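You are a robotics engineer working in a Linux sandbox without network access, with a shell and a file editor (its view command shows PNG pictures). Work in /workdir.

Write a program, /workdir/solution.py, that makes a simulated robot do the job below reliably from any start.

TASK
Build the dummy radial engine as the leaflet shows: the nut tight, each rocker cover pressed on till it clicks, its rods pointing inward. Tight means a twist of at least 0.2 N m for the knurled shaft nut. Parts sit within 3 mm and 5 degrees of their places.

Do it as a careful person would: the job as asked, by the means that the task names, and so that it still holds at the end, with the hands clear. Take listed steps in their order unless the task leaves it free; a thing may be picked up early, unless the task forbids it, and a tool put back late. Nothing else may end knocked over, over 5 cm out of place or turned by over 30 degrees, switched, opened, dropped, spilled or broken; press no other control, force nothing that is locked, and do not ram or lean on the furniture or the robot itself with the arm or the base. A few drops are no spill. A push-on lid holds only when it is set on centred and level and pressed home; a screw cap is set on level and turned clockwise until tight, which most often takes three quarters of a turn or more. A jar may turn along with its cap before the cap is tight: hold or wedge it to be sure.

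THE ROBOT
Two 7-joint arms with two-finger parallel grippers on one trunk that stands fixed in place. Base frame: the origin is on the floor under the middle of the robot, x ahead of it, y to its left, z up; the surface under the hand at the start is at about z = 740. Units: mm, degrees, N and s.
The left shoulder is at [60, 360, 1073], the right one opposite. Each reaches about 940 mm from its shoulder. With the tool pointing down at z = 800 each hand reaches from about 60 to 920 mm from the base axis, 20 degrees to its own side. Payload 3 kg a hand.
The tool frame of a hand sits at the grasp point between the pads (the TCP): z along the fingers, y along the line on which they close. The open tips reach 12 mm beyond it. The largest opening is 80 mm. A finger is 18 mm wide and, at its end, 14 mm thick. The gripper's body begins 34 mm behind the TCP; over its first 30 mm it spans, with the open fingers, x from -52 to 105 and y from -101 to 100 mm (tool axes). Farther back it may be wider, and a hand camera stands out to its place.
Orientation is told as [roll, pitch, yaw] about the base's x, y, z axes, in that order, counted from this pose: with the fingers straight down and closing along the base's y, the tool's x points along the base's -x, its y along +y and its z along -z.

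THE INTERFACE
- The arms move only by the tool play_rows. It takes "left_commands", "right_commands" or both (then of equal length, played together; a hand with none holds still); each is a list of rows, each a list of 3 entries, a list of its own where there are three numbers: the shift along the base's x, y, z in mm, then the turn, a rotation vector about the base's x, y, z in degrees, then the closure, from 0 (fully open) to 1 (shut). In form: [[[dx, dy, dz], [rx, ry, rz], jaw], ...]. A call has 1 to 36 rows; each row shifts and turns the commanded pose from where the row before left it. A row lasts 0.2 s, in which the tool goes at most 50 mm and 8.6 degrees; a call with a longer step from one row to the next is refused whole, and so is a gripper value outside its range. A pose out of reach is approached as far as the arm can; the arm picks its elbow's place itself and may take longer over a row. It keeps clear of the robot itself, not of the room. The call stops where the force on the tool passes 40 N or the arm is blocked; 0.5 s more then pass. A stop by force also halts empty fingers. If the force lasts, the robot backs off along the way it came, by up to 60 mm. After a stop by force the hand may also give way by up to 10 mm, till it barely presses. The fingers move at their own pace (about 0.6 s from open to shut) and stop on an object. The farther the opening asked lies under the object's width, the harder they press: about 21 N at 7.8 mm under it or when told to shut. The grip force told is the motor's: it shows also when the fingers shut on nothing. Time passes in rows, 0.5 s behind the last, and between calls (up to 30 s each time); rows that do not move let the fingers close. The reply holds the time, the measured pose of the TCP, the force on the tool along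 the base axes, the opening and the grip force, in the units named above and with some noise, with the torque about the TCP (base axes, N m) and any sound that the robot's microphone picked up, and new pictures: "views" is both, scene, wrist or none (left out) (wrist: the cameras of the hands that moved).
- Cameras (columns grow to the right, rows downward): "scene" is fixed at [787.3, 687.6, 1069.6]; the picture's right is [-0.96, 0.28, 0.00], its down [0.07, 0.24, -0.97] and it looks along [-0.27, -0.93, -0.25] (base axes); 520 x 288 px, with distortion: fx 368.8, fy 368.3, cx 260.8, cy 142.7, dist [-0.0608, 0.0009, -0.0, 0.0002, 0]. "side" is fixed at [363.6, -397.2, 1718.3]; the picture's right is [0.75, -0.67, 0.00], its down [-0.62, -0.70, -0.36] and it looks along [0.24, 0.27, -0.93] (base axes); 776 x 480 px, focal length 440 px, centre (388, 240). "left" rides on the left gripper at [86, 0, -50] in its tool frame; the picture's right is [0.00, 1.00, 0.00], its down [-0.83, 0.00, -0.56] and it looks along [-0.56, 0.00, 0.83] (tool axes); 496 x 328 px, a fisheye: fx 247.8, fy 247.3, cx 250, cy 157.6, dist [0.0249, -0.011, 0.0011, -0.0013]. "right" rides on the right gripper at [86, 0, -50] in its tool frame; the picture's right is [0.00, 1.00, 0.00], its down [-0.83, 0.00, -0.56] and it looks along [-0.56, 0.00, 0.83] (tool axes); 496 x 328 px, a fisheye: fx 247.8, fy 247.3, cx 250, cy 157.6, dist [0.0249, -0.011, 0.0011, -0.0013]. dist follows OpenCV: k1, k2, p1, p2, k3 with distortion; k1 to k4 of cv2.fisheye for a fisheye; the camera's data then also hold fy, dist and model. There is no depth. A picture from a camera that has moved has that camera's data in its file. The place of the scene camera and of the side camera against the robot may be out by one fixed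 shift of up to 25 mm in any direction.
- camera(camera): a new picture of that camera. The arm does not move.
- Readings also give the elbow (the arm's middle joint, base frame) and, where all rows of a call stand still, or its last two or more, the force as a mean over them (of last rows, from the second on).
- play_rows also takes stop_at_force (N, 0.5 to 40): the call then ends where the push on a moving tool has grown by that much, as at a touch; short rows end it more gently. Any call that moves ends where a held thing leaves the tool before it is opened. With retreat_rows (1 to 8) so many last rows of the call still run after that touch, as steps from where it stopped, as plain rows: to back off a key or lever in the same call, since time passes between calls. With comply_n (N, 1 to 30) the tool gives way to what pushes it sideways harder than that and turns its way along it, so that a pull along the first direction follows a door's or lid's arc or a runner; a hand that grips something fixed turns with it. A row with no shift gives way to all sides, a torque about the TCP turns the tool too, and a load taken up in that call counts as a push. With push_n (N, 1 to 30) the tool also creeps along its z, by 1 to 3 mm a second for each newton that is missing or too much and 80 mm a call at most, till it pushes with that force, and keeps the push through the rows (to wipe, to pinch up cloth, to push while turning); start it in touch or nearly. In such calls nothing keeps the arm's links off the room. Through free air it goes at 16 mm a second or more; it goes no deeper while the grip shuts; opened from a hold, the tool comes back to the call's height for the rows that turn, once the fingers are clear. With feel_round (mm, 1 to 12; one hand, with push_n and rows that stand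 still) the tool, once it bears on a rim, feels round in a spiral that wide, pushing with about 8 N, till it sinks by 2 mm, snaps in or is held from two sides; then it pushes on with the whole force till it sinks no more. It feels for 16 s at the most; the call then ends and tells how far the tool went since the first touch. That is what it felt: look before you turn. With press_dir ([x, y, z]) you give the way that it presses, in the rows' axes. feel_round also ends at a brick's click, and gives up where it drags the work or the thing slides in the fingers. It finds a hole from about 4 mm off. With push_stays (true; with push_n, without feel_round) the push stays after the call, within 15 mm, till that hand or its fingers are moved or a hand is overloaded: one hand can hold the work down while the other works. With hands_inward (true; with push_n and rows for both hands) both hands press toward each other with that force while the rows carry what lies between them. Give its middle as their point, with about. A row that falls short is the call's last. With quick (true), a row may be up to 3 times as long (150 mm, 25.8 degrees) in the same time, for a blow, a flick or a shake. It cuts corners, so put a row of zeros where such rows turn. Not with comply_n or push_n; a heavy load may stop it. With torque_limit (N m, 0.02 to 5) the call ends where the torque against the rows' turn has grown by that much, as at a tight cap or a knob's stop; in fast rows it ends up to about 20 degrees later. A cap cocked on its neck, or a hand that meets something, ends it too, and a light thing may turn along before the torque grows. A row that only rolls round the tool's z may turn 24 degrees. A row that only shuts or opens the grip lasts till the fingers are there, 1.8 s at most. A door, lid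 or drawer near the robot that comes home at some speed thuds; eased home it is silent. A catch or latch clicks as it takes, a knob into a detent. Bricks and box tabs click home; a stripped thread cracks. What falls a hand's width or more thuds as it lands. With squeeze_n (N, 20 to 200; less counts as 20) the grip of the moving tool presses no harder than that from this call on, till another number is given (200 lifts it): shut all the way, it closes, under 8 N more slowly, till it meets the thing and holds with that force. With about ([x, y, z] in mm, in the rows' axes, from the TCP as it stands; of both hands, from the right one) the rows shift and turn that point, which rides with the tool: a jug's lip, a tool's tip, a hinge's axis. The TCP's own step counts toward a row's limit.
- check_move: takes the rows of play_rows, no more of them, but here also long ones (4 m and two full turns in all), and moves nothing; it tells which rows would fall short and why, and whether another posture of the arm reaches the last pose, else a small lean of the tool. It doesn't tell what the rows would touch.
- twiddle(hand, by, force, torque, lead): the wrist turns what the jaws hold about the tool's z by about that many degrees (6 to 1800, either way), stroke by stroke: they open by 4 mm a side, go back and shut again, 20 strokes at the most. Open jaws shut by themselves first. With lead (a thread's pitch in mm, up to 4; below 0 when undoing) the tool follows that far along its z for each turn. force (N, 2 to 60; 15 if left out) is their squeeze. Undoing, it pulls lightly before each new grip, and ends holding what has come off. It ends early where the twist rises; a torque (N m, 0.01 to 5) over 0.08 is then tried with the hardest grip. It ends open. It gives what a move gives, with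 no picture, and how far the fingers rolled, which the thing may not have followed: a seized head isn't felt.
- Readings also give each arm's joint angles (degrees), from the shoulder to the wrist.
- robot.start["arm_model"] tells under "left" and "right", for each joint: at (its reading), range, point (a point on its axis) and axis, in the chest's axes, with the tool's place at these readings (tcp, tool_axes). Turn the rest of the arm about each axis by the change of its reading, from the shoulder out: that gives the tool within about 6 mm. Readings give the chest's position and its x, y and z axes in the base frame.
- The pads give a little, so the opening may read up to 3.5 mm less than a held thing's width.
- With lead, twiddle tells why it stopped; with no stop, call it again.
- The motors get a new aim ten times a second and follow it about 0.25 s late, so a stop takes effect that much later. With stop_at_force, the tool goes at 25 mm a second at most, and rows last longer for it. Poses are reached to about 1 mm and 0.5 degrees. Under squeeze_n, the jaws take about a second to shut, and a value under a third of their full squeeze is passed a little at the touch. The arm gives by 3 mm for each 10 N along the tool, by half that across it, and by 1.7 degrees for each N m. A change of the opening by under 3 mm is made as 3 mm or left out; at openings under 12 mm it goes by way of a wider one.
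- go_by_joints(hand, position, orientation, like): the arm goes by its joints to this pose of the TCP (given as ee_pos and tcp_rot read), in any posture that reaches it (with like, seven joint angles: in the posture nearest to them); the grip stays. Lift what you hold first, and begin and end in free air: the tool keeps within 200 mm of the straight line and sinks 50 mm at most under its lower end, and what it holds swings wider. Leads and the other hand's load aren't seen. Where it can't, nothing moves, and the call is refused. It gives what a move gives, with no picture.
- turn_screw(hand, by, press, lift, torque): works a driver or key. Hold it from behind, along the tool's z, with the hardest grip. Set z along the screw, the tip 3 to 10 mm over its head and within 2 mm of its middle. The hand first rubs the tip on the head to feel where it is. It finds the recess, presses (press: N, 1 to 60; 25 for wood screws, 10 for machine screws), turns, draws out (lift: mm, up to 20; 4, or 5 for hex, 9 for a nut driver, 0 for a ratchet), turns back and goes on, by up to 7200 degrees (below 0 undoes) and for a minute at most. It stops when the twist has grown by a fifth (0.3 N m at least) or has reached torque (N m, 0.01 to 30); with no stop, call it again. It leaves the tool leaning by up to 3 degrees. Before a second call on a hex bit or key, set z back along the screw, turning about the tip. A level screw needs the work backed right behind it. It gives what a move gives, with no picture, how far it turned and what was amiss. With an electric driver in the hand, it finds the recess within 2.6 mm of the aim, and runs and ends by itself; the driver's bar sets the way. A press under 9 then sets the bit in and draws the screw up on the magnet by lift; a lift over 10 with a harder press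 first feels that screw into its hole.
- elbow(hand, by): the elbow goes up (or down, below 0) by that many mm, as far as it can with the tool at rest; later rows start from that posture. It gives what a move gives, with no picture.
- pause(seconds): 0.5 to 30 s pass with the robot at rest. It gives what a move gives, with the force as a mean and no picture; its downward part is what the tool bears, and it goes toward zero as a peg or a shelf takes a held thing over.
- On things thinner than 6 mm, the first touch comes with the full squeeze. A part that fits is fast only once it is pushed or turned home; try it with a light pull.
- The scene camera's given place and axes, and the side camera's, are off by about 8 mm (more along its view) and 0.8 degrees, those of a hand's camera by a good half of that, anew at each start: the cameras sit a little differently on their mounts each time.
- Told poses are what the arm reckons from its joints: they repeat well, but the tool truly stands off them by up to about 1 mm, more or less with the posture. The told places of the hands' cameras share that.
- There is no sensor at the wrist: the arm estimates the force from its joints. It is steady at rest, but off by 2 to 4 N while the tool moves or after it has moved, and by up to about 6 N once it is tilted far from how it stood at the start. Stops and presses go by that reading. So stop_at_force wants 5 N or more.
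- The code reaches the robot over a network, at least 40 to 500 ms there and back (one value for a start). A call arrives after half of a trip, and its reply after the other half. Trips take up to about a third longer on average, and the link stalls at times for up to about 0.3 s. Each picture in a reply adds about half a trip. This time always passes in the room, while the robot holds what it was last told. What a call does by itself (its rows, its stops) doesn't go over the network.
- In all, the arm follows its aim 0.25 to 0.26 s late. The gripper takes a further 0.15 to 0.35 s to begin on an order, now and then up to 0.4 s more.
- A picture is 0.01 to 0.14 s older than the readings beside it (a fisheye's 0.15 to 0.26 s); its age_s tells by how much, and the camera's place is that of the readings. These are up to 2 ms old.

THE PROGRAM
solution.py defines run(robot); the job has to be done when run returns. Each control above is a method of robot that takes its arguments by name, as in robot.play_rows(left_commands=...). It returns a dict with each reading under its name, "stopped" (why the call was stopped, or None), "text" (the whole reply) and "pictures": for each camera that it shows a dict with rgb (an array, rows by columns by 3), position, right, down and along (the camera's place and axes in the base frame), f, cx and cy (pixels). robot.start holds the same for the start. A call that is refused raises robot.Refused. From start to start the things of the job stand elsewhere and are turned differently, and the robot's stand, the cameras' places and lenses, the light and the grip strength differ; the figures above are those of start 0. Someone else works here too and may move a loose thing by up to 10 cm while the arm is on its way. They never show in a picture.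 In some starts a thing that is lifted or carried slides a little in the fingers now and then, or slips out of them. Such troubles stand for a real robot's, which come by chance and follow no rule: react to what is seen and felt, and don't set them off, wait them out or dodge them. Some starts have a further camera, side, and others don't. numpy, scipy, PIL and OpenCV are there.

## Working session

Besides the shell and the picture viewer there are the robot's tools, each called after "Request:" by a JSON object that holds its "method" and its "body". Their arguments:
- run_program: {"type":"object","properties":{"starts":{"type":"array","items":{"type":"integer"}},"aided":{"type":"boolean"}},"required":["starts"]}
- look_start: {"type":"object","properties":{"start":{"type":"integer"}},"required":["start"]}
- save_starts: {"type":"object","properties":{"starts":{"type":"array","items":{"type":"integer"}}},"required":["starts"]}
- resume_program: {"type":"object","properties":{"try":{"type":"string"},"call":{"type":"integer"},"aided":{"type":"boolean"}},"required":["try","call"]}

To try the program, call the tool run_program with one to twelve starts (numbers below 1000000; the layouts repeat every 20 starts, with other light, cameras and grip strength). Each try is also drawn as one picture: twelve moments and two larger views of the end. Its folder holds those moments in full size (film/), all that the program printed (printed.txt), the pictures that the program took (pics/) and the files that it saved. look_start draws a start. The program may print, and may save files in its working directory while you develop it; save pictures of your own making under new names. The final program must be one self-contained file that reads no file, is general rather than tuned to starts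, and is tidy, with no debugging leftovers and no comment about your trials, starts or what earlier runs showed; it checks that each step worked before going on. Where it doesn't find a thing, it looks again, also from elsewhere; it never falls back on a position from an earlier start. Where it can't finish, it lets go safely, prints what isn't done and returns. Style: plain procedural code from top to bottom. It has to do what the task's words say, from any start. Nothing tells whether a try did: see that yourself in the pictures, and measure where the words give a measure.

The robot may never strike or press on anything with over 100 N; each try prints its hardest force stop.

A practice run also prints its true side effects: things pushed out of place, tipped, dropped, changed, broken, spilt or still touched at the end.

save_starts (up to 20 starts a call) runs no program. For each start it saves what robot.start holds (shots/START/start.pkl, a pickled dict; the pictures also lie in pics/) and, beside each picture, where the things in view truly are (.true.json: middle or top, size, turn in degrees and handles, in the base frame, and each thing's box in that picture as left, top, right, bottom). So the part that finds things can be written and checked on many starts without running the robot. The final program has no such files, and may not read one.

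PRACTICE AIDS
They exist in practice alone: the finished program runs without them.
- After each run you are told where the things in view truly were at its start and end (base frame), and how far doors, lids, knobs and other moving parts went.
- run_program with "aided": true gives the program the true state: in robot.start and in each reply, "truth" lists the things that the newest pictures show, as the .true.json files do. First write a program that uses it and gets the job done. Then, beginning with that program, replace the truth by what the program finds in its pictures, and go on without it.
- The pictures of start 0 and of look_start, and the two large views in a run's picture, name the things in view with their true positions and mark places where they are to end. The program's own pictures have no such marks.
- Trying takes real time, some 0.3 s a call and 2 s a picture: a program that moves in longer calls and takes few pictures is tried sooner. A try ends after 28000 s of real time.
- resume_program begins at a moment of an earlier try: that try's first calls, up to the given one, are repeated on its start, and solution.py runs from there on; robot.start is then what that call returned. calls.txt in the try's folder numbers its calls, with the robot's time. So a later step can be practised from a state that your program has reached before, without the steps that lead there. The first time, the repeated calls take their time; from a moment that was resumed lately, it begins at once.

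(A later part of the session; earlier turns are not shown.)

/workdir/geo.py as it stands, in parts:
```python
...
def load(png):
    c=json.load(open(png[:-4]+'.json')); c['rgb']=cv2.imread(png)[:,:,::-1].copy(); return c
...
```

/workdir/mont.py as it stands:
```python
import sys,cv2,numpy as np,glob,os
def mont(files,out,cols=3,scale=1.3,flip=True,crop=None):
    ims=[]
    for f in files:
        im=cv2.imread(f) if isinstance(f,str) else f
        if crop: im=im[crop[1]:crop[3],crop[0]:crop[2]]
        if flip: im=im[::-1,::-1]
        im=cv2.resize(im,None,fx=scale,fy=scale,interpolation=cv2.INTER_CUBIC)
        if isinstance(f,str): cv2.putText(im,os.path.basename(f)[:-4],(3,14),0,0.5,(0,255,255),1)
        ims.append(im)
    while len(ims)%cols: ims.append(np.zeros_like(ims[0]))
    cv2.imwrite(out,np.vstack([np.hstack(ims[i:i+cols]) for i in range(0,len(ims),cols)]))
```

View /workdir/v/m1.png

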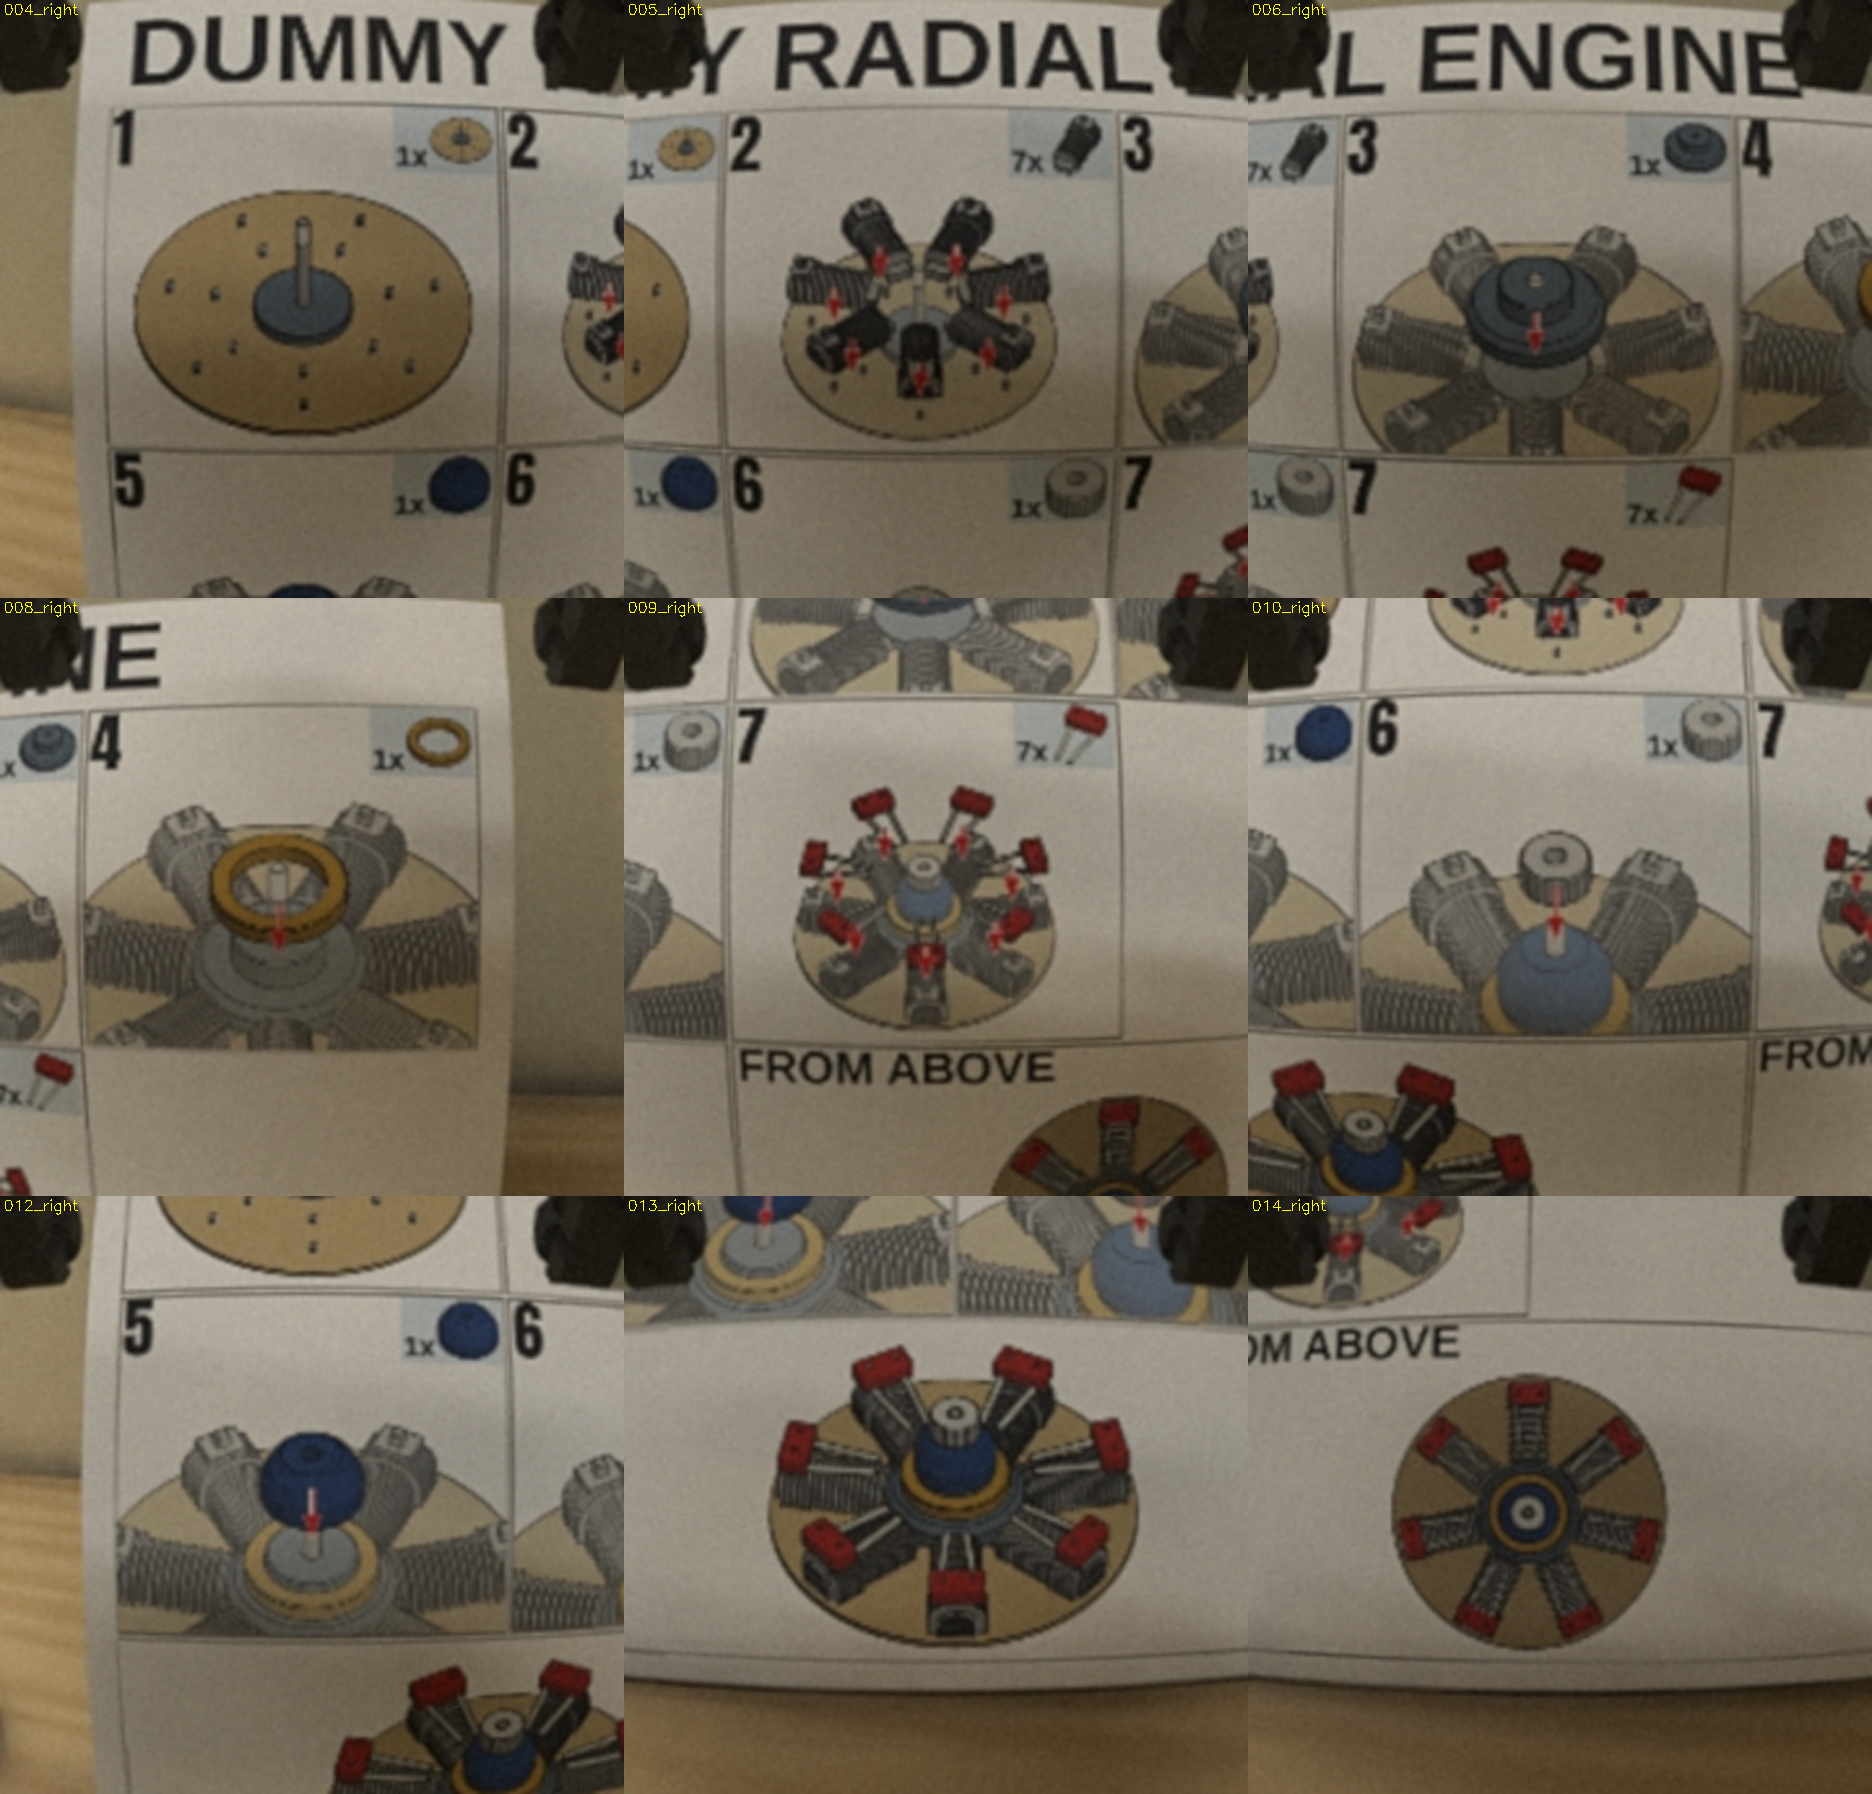

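View /workdir/v/m2.png

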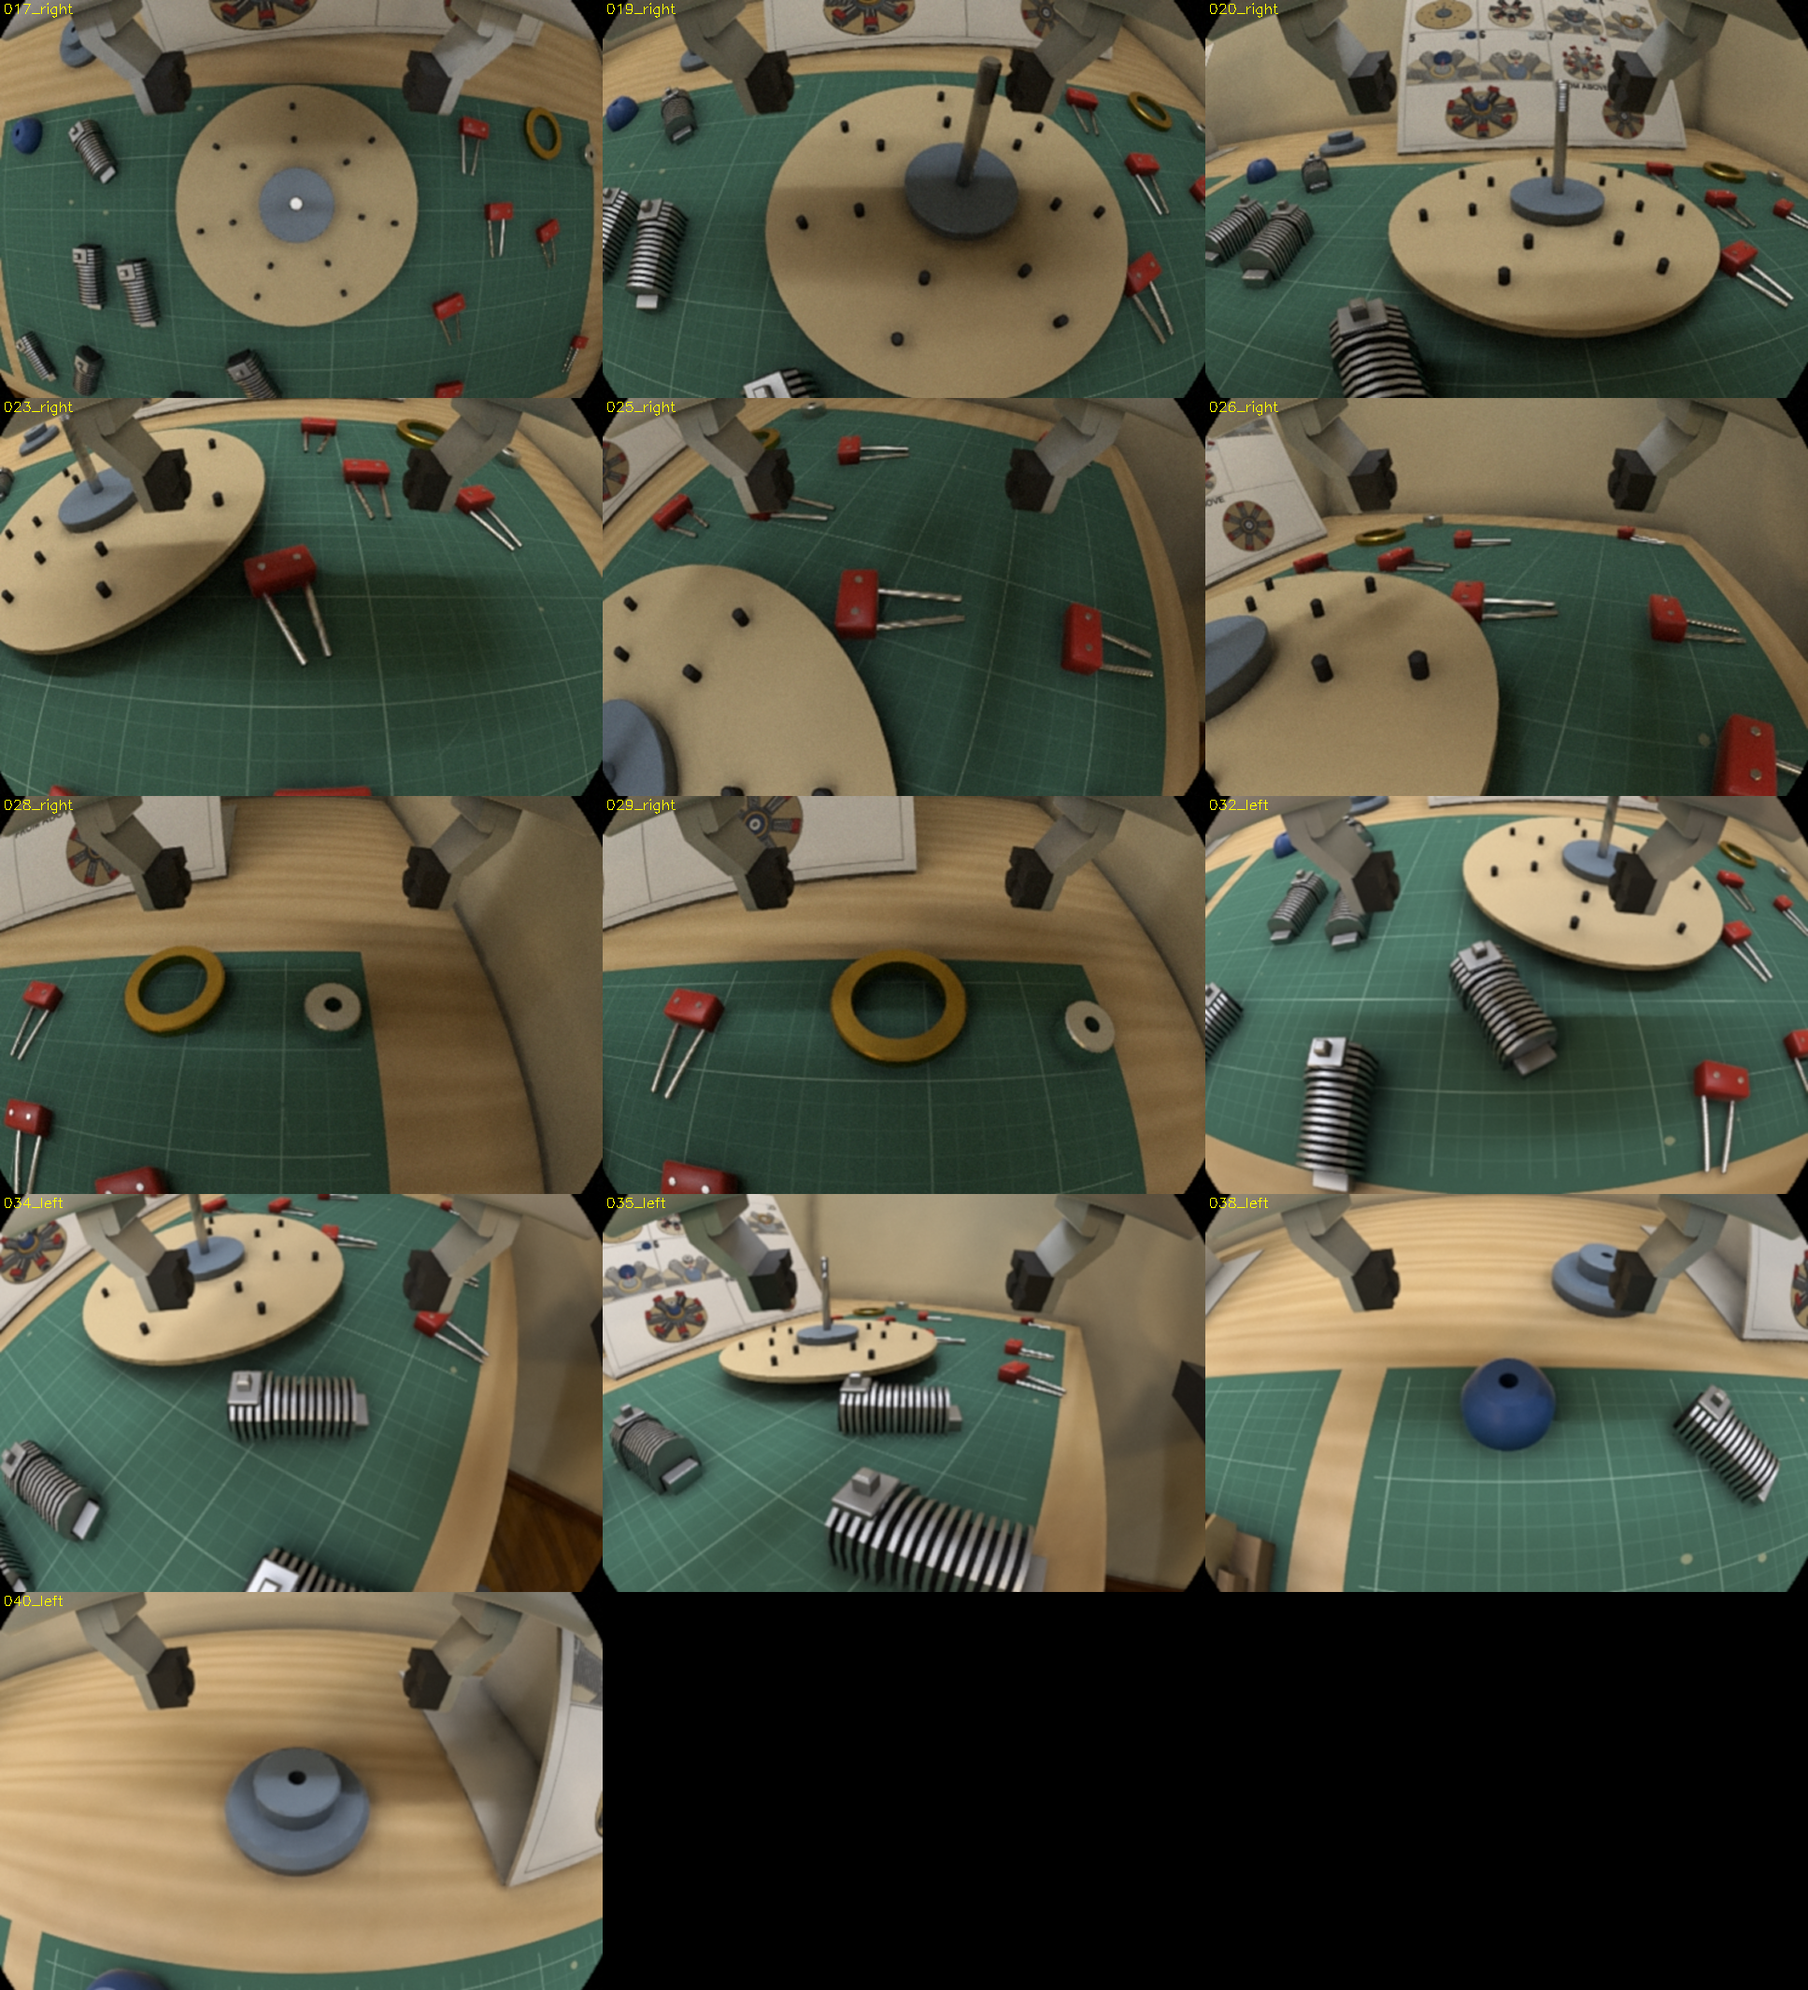

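```bash
cd /workdir
cat > lib.py <<'E'
import numpy as np, pickle
from scipy.spatial.transform import Rotation as Rot
R0=np.diag([-1.,1,-1])
S={'jaw':{'left':0,'right':0},'pics':[]}
def rot(r): return Rot.from_euler('xyz',r,degrees=True)
def ypr(yaw,pitch=0,roll=0):
    return Rot.from_euler('z',yaw,degrees=True)*Rot.from_euler('y',pitch,degrees=True)*Rot.from_euler('x',roll,degrees=True)
def init(robot):
    S['robot']=robot; S['s']=robot.start; S['pics']=[]
def keep(s,tag=''):
    S['s']=s
    for c,p in (s.get('pictures') or {}).items():
        p=dict(p); p['cam']=c; p['tag']=tag
        if c in('left','right'):
            p['ee']=s[c+'_ee_pos']; p['rpy']=s[c+'_tcp_rot']; p['opening']=s[c+'_opening']; p['q']=s[c+'_joint angles']
        p['truth']=s.get('truth')
        S['pics'].append(p)
    return s
def save(): pickle.dump(S['pics'],open('pics.pkl','wb'))
def show(hand,s,msg=''):
    print(hand[0],msg,s[hand+'_ee_pos'],s[hand+'_tcp_rot'],'F',s.get(hand+'_mean force',s[hand+'_force']),'op',s[hand+'_opening'],s[hand+'_grasp_force'],'q',np.round(s[hand+'_joint angles']).astype(int).tolist(),s['stopped'],s['clock'])
def move(hand,p,r,jaw=None,views='none',still=2,via=None,tag='',step=35,**kw):
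    robot=S['robot']; s=S['s']
    if jaw is not None: S['jaw'][hand]=jaw
    jaw=S['jaw'][hand]
    if not isinstance(r,Rot): r=ypr(r)
    p0=np.array(s[hand+'_ee_pos']); r0=rot(s[hand+'_tcp_rot'])
    d=np.array(p)-p0; rv=(r*r0.inv()).as_rotvec(degrees=True)
    n=int(max(np.linalg.norm(d)/step,np.linalg.norm(rv)/8))+1
    rows=[[list(d/n),list(rv/n),jaw]]*n+[[[0,0,0],[0,0,0],jaw]]*still
    s=keep(robot.play_rows(**{hand+'_commands':rows},views=views,**kw),tag)
    show(hand,s,str(np.round(p,1).tolist())+'->')
    return s
def grip(hand,jaw,n=5,views='none',tag='',**kw):
    S['jaw'][hand]=jaw
    s=keep(S['robot'].play_rows(**{hand+'_commands':[[[0,0,0],[0,0,0],jaw]]*n},views=views,**kw),tag)
    show(hand,s,'grip'); return s
def campose(target,dist,r):
    R=r.as_matrix()@R0
    along=R@np.array([-.5622,0,.827])
    return np.array(target)-dist*along-R@np.array([86,0,-50.])
def camto(hand,target,dist,r,tag=''):
    if not isinstance(r,Rot): r=ypr(r)
    return move(hand,campose(target,dist,r),r,views='wrist',tag=tag,still=3)
def snap(c,tag=''): return keep(S['robot'].camera(camera=c),tag)
E
cat > solution.py <<'E'
import sys; sys.path.insert(0,'/workdir')
from lib import *
def run(robot):
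    init(robot)
    move('right',[450,-350,1000],0)
    move('left',[450,200,950],0)
    print('small moves')
    T=np.array([460,180,900.])
    for i in range(4): move('left',T,10)
    for i in range(6):
        s=keep(robot.play_rows(left_commands=[[[0.2,0,0],[0,0,0],0]]+[[[0,0,0],[0,0,0],0]]*2,views='none')); show('left',s)
    for i in range(3):
        s=keep(robot.play_rows(left_commands=[[[0,0,0],[0,0,0],0]]*2,views='none')); show('left',s)
    for i in range(4):
        s=keep(robot.play_rows(left_commands=[[[0,0,0],[0,0,0.2],0]]+[[[0,0,0],[0,0,0],0]]*2,views='none')); show('left',s)
    r=robot.check_move(left_commands=[[[0,0,0],[0,0,-90],0]]*4); print(r['text']); print(r.keys())
    r=robot.check_move(left_commands=[[[0,0,0],[0,0,30],0]]*8); print(r['text'])
    r=robot.check_move(left_commands=[[[300,-400,-100],[0,0,0],0]]); print(r['text'])
    # cylinder
    c=np.array([556,73,755.])
    move('left',[556,73,860],-1)
    move('left',[556,73,860],-91)
    move('left',[556,73,860],-181,jaw=0.3,views='wrist',tag='cyl above')
    move('left',[556,73,790],-181,views='wrist',tag='cyl above')
    move('left',[556,73,757],-181,views='wrist',tag='cyl open')
    grip('left',1,views='wrist',tag='cyl held')
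    move('left',[556,73,850],-181,views='wrist',tag='cyl lifted')
    move('left',[520,100,950],-90)
    move('left',[520,60,950],ypr(0,0,0))
    move('left',[520,60,950],ypr(0,0,-80))
    move('right',[500,-250,1000],ypr(90,-20))
    camto('right',[520,45,947],150,ypr(90,-50),'cyl under')
    camto('right',[520,45,947],125,ypr(90,-50),'cyl under')
    camto('right',[520,45,947],130,ypr(65,-50),'cyl under')
    camto('right',[520,45,947],130,ypr(115,-50),'cyl under')
    move('right',[500,-250,1000],ypr(90,-20))
    move('right',[450,-350,1000],0)
    move('left',[520,60,950],ypr(0,0,0))
    move('left',[556,73,800],0)
    move('left',[556,73,758],0)
    grip('left',0.3)
    move('left',[556,73,900],0)
    # gear housing
    move('left',[709,182,900],0,jaw=0)
    move('left',[709,182,754],0,views='wrist',tag='gear open')
    grip('left',1,views='wrist',tag='gear held')
    move('left',[709,182,900],0)
    move('left',[520,60,950],ypr(0,0,0))
    move('left',[520,60,950],ypr(0,0,-80))
    move('right',[500,-250,1000],ypr(90,-20))
    camto('right',[520,45,947],125,ypr(90,-50),'gear under')
    camto('right',[520,45,947],130,ypr(65,-50),'gear under')
    move('right',[500,-250,1000],ypr(90,-20))
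    move('left',[520,60,950],ypr(0,0,0))
    move('left',[709,182,900],0)
    move('left',[709,182,755],0)
    grip('left',0)
    move('left',[709,182,850],0)
    # crankcase
    move('left',[820,111,820],0,jaw=0)
    move('left',[820,111,768],0,views='wrist',tag='crank open')
    grip('left',1,views='wrist',tag='crank held')
    move('left',[810,111,830],0)
    move('left',[520,60,950],ypr(0,0,0))
    move('left',[520,60,950],ypr(0,0,-80))
    camto('right',[520,32,945],135,ypr(90,-50),'crank under')
    camto('right',[520,32,945],150,ypr(65,-50),'crank under')
    move('right',[500,-250,1000],ypr(90,-20))
    move('left',[520,60,950],ypr(0,0,0))
    move('left',[810,111,830],0)
    move('left',[820,111,769],0)
    grip('left',0)
    move('left',[810,111,830],0)
    move('left',[520,250,1000],0)
    # cover
    move('right',[450,-300,900],0,jaw=0.3)
    move('right',[434,-290,800],0,views='wrist',tag='cover above')
    move('right',[434,-290,754],0,views='wrist',tag='cover open')
    grip('right',1,views='wrist',tag='cover held')
    move('right',[434,-290,900],0,views='wrist',tag='cover lifted')
    move('right',[520,-60,950],0)
    move('right',[520,-60,950],ypr(0,0,80))
    move('left',[500,250,1000],ypr(-90,-20))
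    camto('left',[520,-47,947],125,ypr(-90,-50),'cover under')
    camto('left',[520,-47,947],115,ypr(-65,-50),'cover under')
    camto('left',[520,-47,947],115,ypr(-115,-50),'cover under')
    move('left',[500,250,1000],ypr(-90,-20))
    save()
E
```

```text
(no output)
```

Request:
{"method": "run_program", "body": {"starts": [0], "aided": true}}

```text
start 0: the program ran to its end; ended at 206 s after 86 calls; force stops 0; side effects: re cover4 is still touched; picture: runs/003_start0/film.png
truly, at the start (base frame, mm): engine backplate middle [628.0, -132.0, 787.0], turned -88.0 degrees; finned cylinder middle [462.0, -94.0, 755.0], turned 29.0 degrees; finned cylinder middle [545.0, 14.0, 755.0], turned 9.0 degrees; finned cylinder middle [405.0, -21.0, 755.0], turned 4.0 degrees; finned cylinder middle [680.0, 66.0, 755.0], turned 38.0 degrees; finned cylinder middle [439.0, 104.0, 755.0], turned -25.0 degrees; finned cylinder middle [556.0, 73.0, 755.0], turned -1.0 degrees; finned cylinder middle [438.0, 189.0, 755.0], turned 33.0 degrees; crankcase front middle [820.0, 111.0, 754.0], turned -86.0 degrees; ignition ring middle [708.0, -403.0, 744.0], turned -173.0 degrees; gear housing middle [709.0, 182.0, 752.0], turned -98.0 degrees; rocker cover middle [401.0, -198.0, 746.0], turned -16.0 degrees; rocker cover middle [683.0, -298.0, 746.0], turned -9.0 degrees; rocker cover middle [516.0, -281.0, 746.0], turned 20.0 degrees; rocker cover middle [603.0, -329.0, 746.0], turned 3.0 degrees; rocker cover middle [416.0, -290.0, 746.0], turned 0.0 degrees
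truly, at the end (base frame, mm): engine backplate middle [628.0, -132.0, 787.0], turned -88.0 degrees; finned cylinder middle [462.0, -94.0, 755.0], turned 29.0 degrees; finned cylinder middle [544.0, 8.0, 755.0], turned 1.0 degrees; finned cylinder middle [405.0, -21.0, 755.0], turned 4.0 degrees; finned cylinder middle [680.0, 66.0, 755.0], turned 38.0 degrees; finned cylinder middle [439.0, 104.0, 755.0], turned -25.0 degrees; finned cylinder middle [556.0, 72.0, 755.0], turned -179.0 degrees; finned cylinder middle [438.0, 189.0, 755.0], turned 33.0 degrees; crankcase front middle [819.0, 111.0, 754.0], turned -86.0 degrees; ignition ring middle [708.0, -403.0, 744.0], turned -173.0 degrees; gear housing middle [707.0, 182.0, 752.0], turned -99.0 degrees; rocker cover middle [401.0, -198.0, 746.0], turned -16.0 degrees; rocker cover middle [683.0, -298.0, 746.0], turned -9.0 degrees; rocker cover middle [516.0, -281.0, 746.0], turned 20.0 degrees; rocker cover middle [603.0, -329.0, 746.0], turned 3.0 degrees; rocker cover middle [503.0, -53.0, 950.0], turned 0.0 degrees
 23, 46, -97] None 155.9
l [520, 60, 950]-> [520.1, 60.9, 949.9] [0.0, -0.1, 0.0] F [-0.62, -0.93, 0.57] op 39.1 20.7 q [10, 10, 23, 126, -6, 45, 37] None 159.3
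l [810, 111, 830]-> [810.4, 110.6, 829.8] [-0.1, 0.2, 0.0] F [-1.49, -1.55, 0.03] op 39.1 20.8 q [11, 66, 14, 50, -14, 65, 23] None 162.6
l [820, 111, 769]-> [819.5, 111.0, 769.2] [0.0, -0.2, 0.0] F [-0.96, -1.4, 1.18] op 39.1 20.5 q [14, 79, 13, 36, -14, 66, 22] None 164.3
l grip [819.4, 111.0, 769.0] [0.0, -0.2, 0.0] F [-0.48, -1.67, 1.38] op 79.9 0.0 q [14, 79, 13, 35, -14, 66, 22] None 166.6
l [810, 111, 830]-> [809.7, 111.2, 830.0] [0.0, -0.2, 0.0] F [-1.17, -2.28, 0.24] op 79.9 0.1 q [12, 65, 13, 52, -14, 64, 23] None 168.3
l [520, 250, 1000]-> [520.6, 250.0, 1000.4] [0.0, 0.2, 0.1] F [-1.52, -1.88, 0.26] op 79.9 0.0 q [-6, -8, 19, 138, 4, 49, 11] None 171.7
r [450, -300, 900]-> [449.8, -300.6, 900.1] [0.2, -0.1, 0.2] F [1.36, 0.9, -0.22] op 55.9 0.0 q [8, -7, 1, 157, 1, 30, 8] None 175.4
r [434, -290, 800]-> [434.0, -290.4, 799.9] [-0.1, 0.5, 0.2] F [0.63, 1.26, -0.06] op 55.9 0.0 q [9, 11, 2, 158, -2, 12, 12] None 177.3
r [434, -290, 754]-> [434.1, -290.2, 754.0] [-0.3, -0.1, -0.3] F [1.51, 1.65, 0.69] op 55.9 0.0 q [10, 21, 0, 156, -3, 3, 13] None 179.1
r grip [434.0, -290.3, 754.1] [0.1, -0.2, -0.4] F [0.6, 1.28, 0.38] op 29.5 21.5 q [9, 21, 1, 156, -3, 3, 13] None 181.6
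r [434, -290, 900]-> [434.1, -289.6, 899.6] [-0.2, 0.1, 0.2] F [1.69, 0.56, -1.27] op 29.5 20.8 q [12, -9, -1, 159, -1, 30, 11] None 184.0
r [520, -60, 950]-> [519.5, -59.3, 950.3] [0.1, 0.0, 0.1] F [0.05, 0.82, 0.15] op 29.5 20.7 q [22, 9, 11, 126, -2, 45, 35] None 187.1
r [520, -60, 950]-> [521.0, -60.9, 950.4] [80.0, 0.3, -0.2] F [0.65, 1.41, -5.58] op 29.5 21.3 q [-2, 17, 17, 134, 95, 70, -60] None 190.3
l [500, 250, 1000]-> [500.3, 249.6, 999.9] [0.2, -19.8, -90.2] F [0.0, -1.5, 0.43] op 79.9 0.1 q [6, -11, 2, 144, 28, 48, -100] None 194.0
l [520.0, -16.2, 993.4]-> [520.1, -16.2, 993.1] [0.0, -50.0, -89.9] F [0.6, -2.19, -1.34] op 79.9 0.1 q [20, 8, 12, 128, 75, 40, -117] None 197.1
l [511.2, -28.1, 992.3]-> [511.9, -27.8, 992.3] [-0.1, -50.1, -65.1] F [0.31, -1.44, 1.64] op 79.9 0.1 q [26, 7, 17, 129, 102, 16, -119] None 199.5
l [528.8, -28.1, 992.3]-> [528.6, -28.0, 992.2] [0.3, -50.0, -115.1] F [-0.83, -2.64, -0.22] op 79.9 0.1 q [18, 17, 11, 114, 56, 61, -121] None 202.6
l [500, 250, 1000]-> [499.7, 250.3, 1000.3] [-0.2, -20.0, -89.9] F [-0.24, -2.37, 0.09] op 79.9 0.1 q [7, -11, 2, 144, 28, 48, -100] None 205.7
```

```bash
cd /workdir; head -75 runs/003_start0/printed.txt | cut -c1-220; python3 -c "
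import pickle
from mont import *
P=pickle.load(open('runs/003_start0/pics.pkl','rb'))
print([(i,p['tag']) for i,p in enumerate(P)])
mont([p['rgb'][:,:,::-1] for p in P if 'under' in p['tag']],'v/m1.png',4,2.2,crop=(140,60,360,260))
mont([p['rgb'][:,:,::-1] for p in P if 'under' not in p['tag']],'v/m2.png',4,1.4,crop=(80,70,420,328))
"
```

```text
r [450, -350, 1000]-> [449.6, -350.0, 1000.1] [0.0, 0.0, 0.2] F [0.7, 0.3, 0.92] op 79.9 0.0 q [1, -22, 1, 153, 0, 49, 1] None 1.5
l [450, 200, 950]-> [449.7, 200.4, 950.0] [0.0, 0.0, 0.0] F [-1.48, -3.11, 0.85] op 79.9 0.0 q [22, -10, 1, 151, 0, 40, 22] None 3.8
small moves
l [460.0, 180.0, 900.0]-> [460.5, 179.3, 900.1] [0.1, -0.1, 10.0] F [-2.11, -2.05, 0.87] op 79.9 0.1 q [22, -1, 3, 149, 0, 32, 34] None 5.5
l [460.0, 180.0, 900.0]-> [460.4, 179.3, 900.0] [0.1, -0.1, 10.0] F [-2.76, -1.68, 0.57] op 79.9 0.1 q [22, -1, 3, 149, 0, 32, 34] None 6.9
l [460.0, 180.0, 900.0]-> [459.5, 180.7, 900.2] [-0.4, 0.1, 10.0] F [-1.4, -2.23, 0.45] op 79.9 0.0 q [22, -1, 2, 149, 1, 32, 33] None 8.4
l [460.0, 180.0, 900.0]-> [459.5, 180.6, 900.1] [0.1, -0.1, 10.0] F [0.35, -0.63, 1.09] op 79.9 0.1 q [22, -1, 3, 149, 0, 32, 34] None 9.8
l  [460.0, 180.4, 899.7] [0.1, -0.1, 10.0] F [-1.24, -0.86, 0.54] op 79.9 0.0 q [22, -1, 3, 149, 0, 32, 34] None 11.3
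l  [460.0, 180.4, 899.7] [0.1, -0.1, 10.0] F [-1.44, -0.87, 0.58] op 79.9 0.0 q [22, -1, 3, 149, 0, 32, 34] None 12.8
l  [460.0, 180.4, 899.7] [0.1, -0.1, 10.0] F [-1.44, -0.87, 0.55] op 79.9 0.0 q [22, -1, 3, 149, 0, 32, 34] None 14.3
l  [461.0, 180.4, 899.7] [0.1, -0.1, 10.0] F [-1.34, -0.94, 0.92] op 79.9 0.0 q [22, -1, 3, 149, 0, 32, 34] None 15.7
l  [461.0, 180.4, 899.8] [0.1, -0.1, 10.0] F [-1.36, -0.95, 0.95] op 79.9 0.1 q [22, -1, 3, 149, 0, 32, 34] None 17.2
l  [461.0, 180.4, 899.8] [0.1, -0.1, 10.0] F [-1.37, -0.95, 0.94] op 79.9 0.1 q [22, -1, 3, 149, 0, 32, 34] None 18.7
l  [461.0, 180.4, 899.8] [0.1, -0.1, 10.0] F [-1.38, -0.92, 0.91] op 79.9 0.1 q [22, -1, 3, 149, 0, 32, 34] None 20.0
l  [461.0, 180.4, 899.8] [0.1, -0.1, 10.0] F [-1.4, -0.93, 0.92] op 79.9 0.0 q [22, -1, 3, 149, 0, 32, 34] None 21.2
l  [461.0, 180.4, 899.8] [0.1, -0.1, 10.0] F [-1.41, -0.94, 0.92] op 79.9 0.3 q [22, -1, 3, 149, 0, 32, 34] None 22.5
l  [461.0, 180.4, 899.8] [0.1, -0.1, 10.0] F [-1.43, -0.94, 0.91] op 79.9 0.1 q [22, -1, 3, 149, 0, 32, 34] None 24.0
l  [461.0, 180.4, 899.8] [0.1, -0.1, 10.5] F [-2.17, -1.06, 0.12] op 79.9 0.0 q [22, -1, 3, 149, 0, 32, 35] None 25.4
l  [461.1, 180.4, 899.8] [0.1, -0.1, 10.5] F [-2.18, -1.09, 0.03] op 79.9 0.2 q [22, -1, 3, 149, 0, 32, 35] None 26.9
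l  [461.0, 180.4, 899.8] [0.1, -0.1, 10.5] F [-2.18, -1.1, 0.01] op 79.9 0.1 q [22, -1, 3, 149, 0, 32, 35] None 28.4
left hand would fall short: row 4 (row 4: joint 2, 7 at its end (1 is at the shoulder); short by 1.0 mm and 64.0 degrees; another posture of the arm reaches the last pose)
dict_keys(['stopped', 'text', 'left hand would fall short', 'truth', 'pictures'])
left hand would fall short: row 5, 6, 7, 8 (row 5: joint 2, 7 at its end (1 is at the shoulder); short by 1.0 mm and 15.0 degrees; another posture of the arm reaches the last pose)
left hand would fall short: row 1 (row 1: the arm is stretched; short by 110.0 mm and 0.0 degrees; no clear posture reaches the last pose from here)
l [556, 73, 860]-> [556.3, 72.1, 859.1] [0.2, 0.4, -0.7] F [-1.18, -1.73, -0.7] op 79.9 0.1 q [25, 23, 5, 122, -4, 36, 32] None 31.8
l [556, 73, 860]-> [555.8, 73.8, 860.9] [-0.1, 0.1, -91.0] F [-0.86, -1.35, 0.94] op 79.9 0.1 q [9, 24, 21, 122, -14, 36, -51] None 35.5
l [556, 73, 860]-> [555.9, 72.7, 859.9] [0.0, -0.1, 179.3] F [-1.5, -2.81, 0.0] op 55.9 0.1 q [-7, 28, 37, 121, -27, 39, -132] None 39.1
l [556, 73, 790]-> [556.2, 72.3, 789.4] [0.0, -0.1, 178.8] F [-0.86, -1.87, 0.43] op 55.9 0.1 q [-2, 37, 30, 119, -34, 33, -128] None 41.0
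l [556, 73, 757]-> [555.8, 73.9, 757.3] [0.0, -0.1, 178.9] F [-1.03, -1.48, 1.14] op 55.9 0.0 q [0, 41, 28, 118, -37, 30, -126] None 42.6
l grip [555.9, 73.9, 757.4] [0.0, 0.0, 178.9] F [-1.02, -1.39, 1.05] op 27.6 20.9 q [0, 41, 28, 118, -37, 30, -126] None 45.5
l [556, 73, 850]-> [556.0, 73.0, 849.9] [0.0, -0.1, 178.9] F [-1.49, -1.74, 1.05] op 27.6 21.5 q [-5, 29, 35, 121, -27, 38, -133] None 47.6
l [520, 100, 950]-> [520.4, 99.0, 950.1] [-0.1, 0.1, -90.1] F [-1.22, -2.33, -0.33] op 27.6 20.7 q [0, 7, 29, 130, -5, 44, -57] None 51.4
l [520, 60, 950]-> [520.5, 60.6, 949.5] [0.1, 0.0, 0.4] F [-0.63, -2.01, -0.86] op 27.6 21.2 q [11, 10, 22, 126, -6, 45, 37] None 55.2
l [520, 60, 950]-> [520.7, 59.7, 949.8] [-80.2, -0.2, 0.1] F [0.34, -2.96, 0.73] op 27.6 20.5 q [-15, 19, 31, 134, 93, 66, -61] None 58.7
r [500, -250, 1000]-> [500.6, -249.6, 1000.4] [0.1, -19.8, 89.8] F [1.02, 0.25, -0.81] op 79.9 0.1 q [26, -12, -17, 144, 22, 46, -96] None 62.3
r [520.0, -10.7, 995.9]-> [519.9, -11.2, 995.6] [0.4, -50.3, 89.5] F [0.75, 2.05, -3.9] op 79.9 0.0 q [39, 6, -9, 130, 76, 44, -119] None 65.2
r [520.0, 14.2, 993.4]-> [519.5, 14.5, 993.6] [-0.2, -49.7, 90.3] F [0.16, 1.26, -2.44] op 79.9 0.0 q [40, 8, -8, 128, 77, 42, -118] None 67.0
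r [504.9, 12.6, 993.9]-> [505.1, 12.5, 994.4] [0.0, -50.0, 65.1] F [1.29, 3.49, -1.57] op 79.9 0.0 q [45, 4, -3, 132, 103, 18, -119] None 69.5
r [535.1, 12.6, 993.9]-> [535.3, 12.2, 993.5] [-0.3, -50.2, 115.2] F [-0.2, 0.93, -1.6] op 79.9 0.2 q [37, 17, -12, 114, 61, 67, -125] None 72.6
r [500, -250, 1000]-> [499.9, -249.5, 999.9] [0.3, -20.1, 89.7] F [0.52, 0.94, -1.2] op 79.9 0.1 q [27, -12, -18, 144, 23, 46, -96] None 75.7
r [450, -350, 1000]-> [449.8, -350.2, 999.7] [0.1, 0.3, 0.1] F [1.29, 1.24, 0.81] op 79.9 0.0 q [1, -22, 0, 153, 0, 49, 1] None 79.3
l [520, 60, 950]-> [519.4, 59.6, 950.3] [0.1, -0.1, -0.1] F [-0.68, -2.85, 1.34] op 27.6 20.7 q [12, 10, 22, 126, -6, 45, 37] None 82.8
l [556, 73, 800]-> [555.5, 73.6, 798.8] [0.1, -0.1, -0.1] F [0.75, -2.46, 0.33] op 27.6 21.0 q [13, 31, 16, 121, -18, 30, 42] None 85.1
l [556, 73, 758]-> [555.7, 72.3, 758.7] [-0.1, 0.4, 0.3] F [-1.65, -2.47, 0.93] op 27.6 20.8 q [14, 37, 14, 119, -19, 26, 43] None 86.7
l grip [555.7, 72.3, 758.7] [-0.1, 0.4, 0.3] F [-2.14, -3.12, 1.58] op 55.7 0.1 q [14, 37, 14, 119, -19, 26, 43] None 89.0
l [556, 73, 900]-> [556.1, 73.3, 899.5] [0.2, -0.2, -0.2] F [-0.28, -2.57, -0.72] op 55.7 0.1 q [10, 19, 20, 122, -11, 40, 37] None 91.3
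l [709, 182, 900]-> [709.1, 182.0, 900.3] [-0.2, 0.1, 0.2] F [-2.24, -1.99, 0.32] op 79.7 0.2 q [2, 34, 15, 98, -10, 50, 22] None 93.8
l [709, 182, 754]-> [709.5, 181.0, 753.7] [-0.2, 0.1, 0.2] F [-1.08, -0.95, 0.71] op 79.7 0.0 q [4, 50, 12, 95, -15, 38, 24] None 96.0
l grip [709.6, 181.7, 753.9] [0.1, 0.0, -0.1] F [-0.85, -2.61, -0.89] op 42.7 20.1 q [4, 49, 12, 95, -15, 38, 24] None 98.9
l [709, 182, 900]-> [708.6, 181.8, 900.2] [0.1, 0.0, -0.1] F [-1.2, -2.78, 0.61] op 42.7 20.8 q [2, 34, 15, 98, -11, 50, 22] None 101.3
l [520, 60, 950]-> [520.6, 60.6, 950.0] [0.1, 0.0, -0.1] F [-1.3, -0.45, 0.57] op 42.7 20.0 q [11, 10, 23, 126, -6, 45, 37] None 104.0
l [520, 60, 950]-> [519.4, 58.9, 949.7] [-80.3, 0.2, 0.2] F [-0.09, -3.05, 0.11] op 42.7 20.1 q [-19, 20, 35, 134, 93, 65, -61] None 107.5
r [500, -250, 1000]-> [500.3, -250.9, 1000.4] [-0.2, -20.1, 90.0] F [0.45, 1.17, -0.93] op 79.9 0.0 q [27, -12, -18, 144, 23, 46, -97] None 111.2
r [520.0, 14.2, 993.4]-> [520.5, 14.0, 992.7] [0.3, -50.0, 89.8] F [-0.02, 2.68, -4.37] op 79.9 0.1 q [40, 8, -8, 128, 77, 43, -118] None 114.2
r [504.9, 12.6, 993.9]-> [504.7, 12.6, 994.4] [0.0, -50.1, 64.7] F [0.53, 2.45, -1.73] op 79.9 0.1 q [45, 4, -4, 132, 104, 18, -119] None 116.7
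r [500, -250, 1000]-> [499.3, -249.9, 999.5] [-0.2, -19.7, 90.3] F [0.99, 0.75, -0.23] op 79.9 0.0 q [29, -12, -20, 144, 22, 46, -96] None 119.8
l [520, 60, 950]-> [520.5, 60.2, 949.3] [0.2, 0.1, 0.1] F [-1.37, -1.08, 1.5] op 42.7 19.9 q [9, 10, 24, 126, -6, 45, 38] None 123.2
l [709, 182, 900]-> [708.8, 182.1, 900.6] [0.0, 0.0, 0.1] F [-1.03, -1.84, 0.52] op 42.7 20.6 q [2, 34, 15, 98, -11, 50, 22] None 125.9
l [709, 182, 755]-> [708.8, 181.8, 755.1] [0.0, 0.0, 0.1] F [0.38, -2.33, -0.74] op 42.7 20.6 q [4, 49, 13, 95, -16, 38, 25] None 128.2
l grip [708.8, 181.8, 755.2] [0.0, 0.0, -0.4] F [0.07, -2.53, 0.17] op 79.7 0.0 q [4, 49, 13, 95, -16, 38, 24] None 130.5
l [709, 182, 850]-> [709.3, 182.5, 850.2] [0.0, 0.0, 0.1] F [-1.29, -2.38, 0.08] op 79.7 0.0 q [2, 38, 15, 98, -13, 45, 23] None 132.3
l [820, 111, 820]-> [820.0, 110.2, 819.7] [0.0, 0.0, 0.1] F [-1.01, -2.22, 0.76] op 79.7 0.0 q [13, 72, 13, 41, -13, 68, 22] None 134.5
l [820, 111, 768]-> [819.9, 111.3, 767.6] [0.0, 0.0, 0.1] F [-0.79, -1.89, 0.2] op 79.7 0.0 q [14, 81, 12, 32, -12, 68, 21] None 136.2
l grip [820.0, 111.3, 767.9] [0.0, 0.0, 0.1] F [-0.98, -1.8, 0.43] op 39.1 20.3 q [14, 81, 12, 32, -12, 68, 21] None 139.0
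l [810, 111, 830]-> [809.8, 111.9, 830.0] [0.0, 0.0, 0.1] F [-1.53, -0.86, 0.31] op 39.1 20.9 q [12, 66, 12, 51, -13, 64, 23] None 140.9
l [520, 60, 950]-> [520.4, 59.5, 949.7] [0.0, 0.1, -0.3] F [-0.17, -0.39, -0.34] op 39.1 20.3 q [10, 10, 24, 126, -6, 45, 37] None 144.2
l [520, 60, 950]-> [520.0, 59.0, 950.3] [-80.1, 0.1, 0.1] F [1.84, -0.98, 0.12] op 39.1 21.0 q [-17, 19, 33, 134, 93, 65, -61] None 147.7
r [520.0, -8.7, 992.4]-> [520.1, -8.5, 992.2] [-0.3, -50.2, 90.2] F [1.21, 1.12, -2.74] op 79.9 0.2 q [42, 6, -12, 130, 77, 44, -120] None 150.5
r [496.5, -18.4, 993.9]-> [496.1, -18.4, 994.7] [0.1, -49.9, 65.3] F [0.67, 2.94, -2.39] op 79.9 0.0 q [46, 0, -7, 137, 102, 20, -120] None 153.0
r [500, -250, 1000]-> [500.2, -250.5, 999.5] [0.1, -20.1, 89.5] F [0.45, 1.1, -0.4] op 79.9 0.1 q [25, -12, -17, 144, 23, 46, -97] None 155.9
l [520, 60, 950]-> [520.1, 60.9, 949.9] [0.0, -0.1, 0.0] F [-0.62, -0.93, 0.57] op 39.1 20.7 q [10, 10, 23, 126, -6, 45, 37] None 159.3
l [810, 111, 830]-> [810.4, 110.6, 829.8] [-0.1, 0.2, 0.0] F [-1.49, -1.55, 0.03] op 39.1 20.8 q [11, 66, 14, 50, -14, 65, 23] None 162.6
l [820, 111, 769]-> [819.5, 111.0, 769.2] [0.0, -0.2, 0.0] F [-0.96, -1.4, 1.18] op 39.1 20.5 q [14, 79, 13, 36, -14, 66, 22] None 164.3
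l grip [819.4, 111.0, 769.0] [0.0, -0.2, 0.0] F [-0.48, -1.67, 1.38] op 79.9 0.0 q [14, 79, 13, 35, -14, 66, 22] None 166.6
l [810, 111, 830]-> [809.7, 111.2, 830.0] [0.0, -0.2, 0.0] F [-1.17, -2.28, 0.24] op 79.9 0.1 q [12, 65, 13, 52, -14, 64, 23] None 168.3
[(0, 'cyl above'), (1, 'cyl above'), (2, 'cyl open'), (3, 'cyl held'), (4, 'cyl lifted'), (5, 'cyl under'), (6, 'cyl under'), (7, 'cyl under'), (8, 'cyl under'), (9, 'gear open'), (10, 'gear held'), (11, 'gear under'), (12, 'gear under'), (13, 'crank open'), (14, 'crank held'), (15, 'crank under'), (16, 'crank under'), (17, 'cover above'), (18, 'cover open'), (19, 'cover held'), (20, 'cover lifted'), (21, 'cover under'), (22, 'cover under'), (23, 'cover under')]
```

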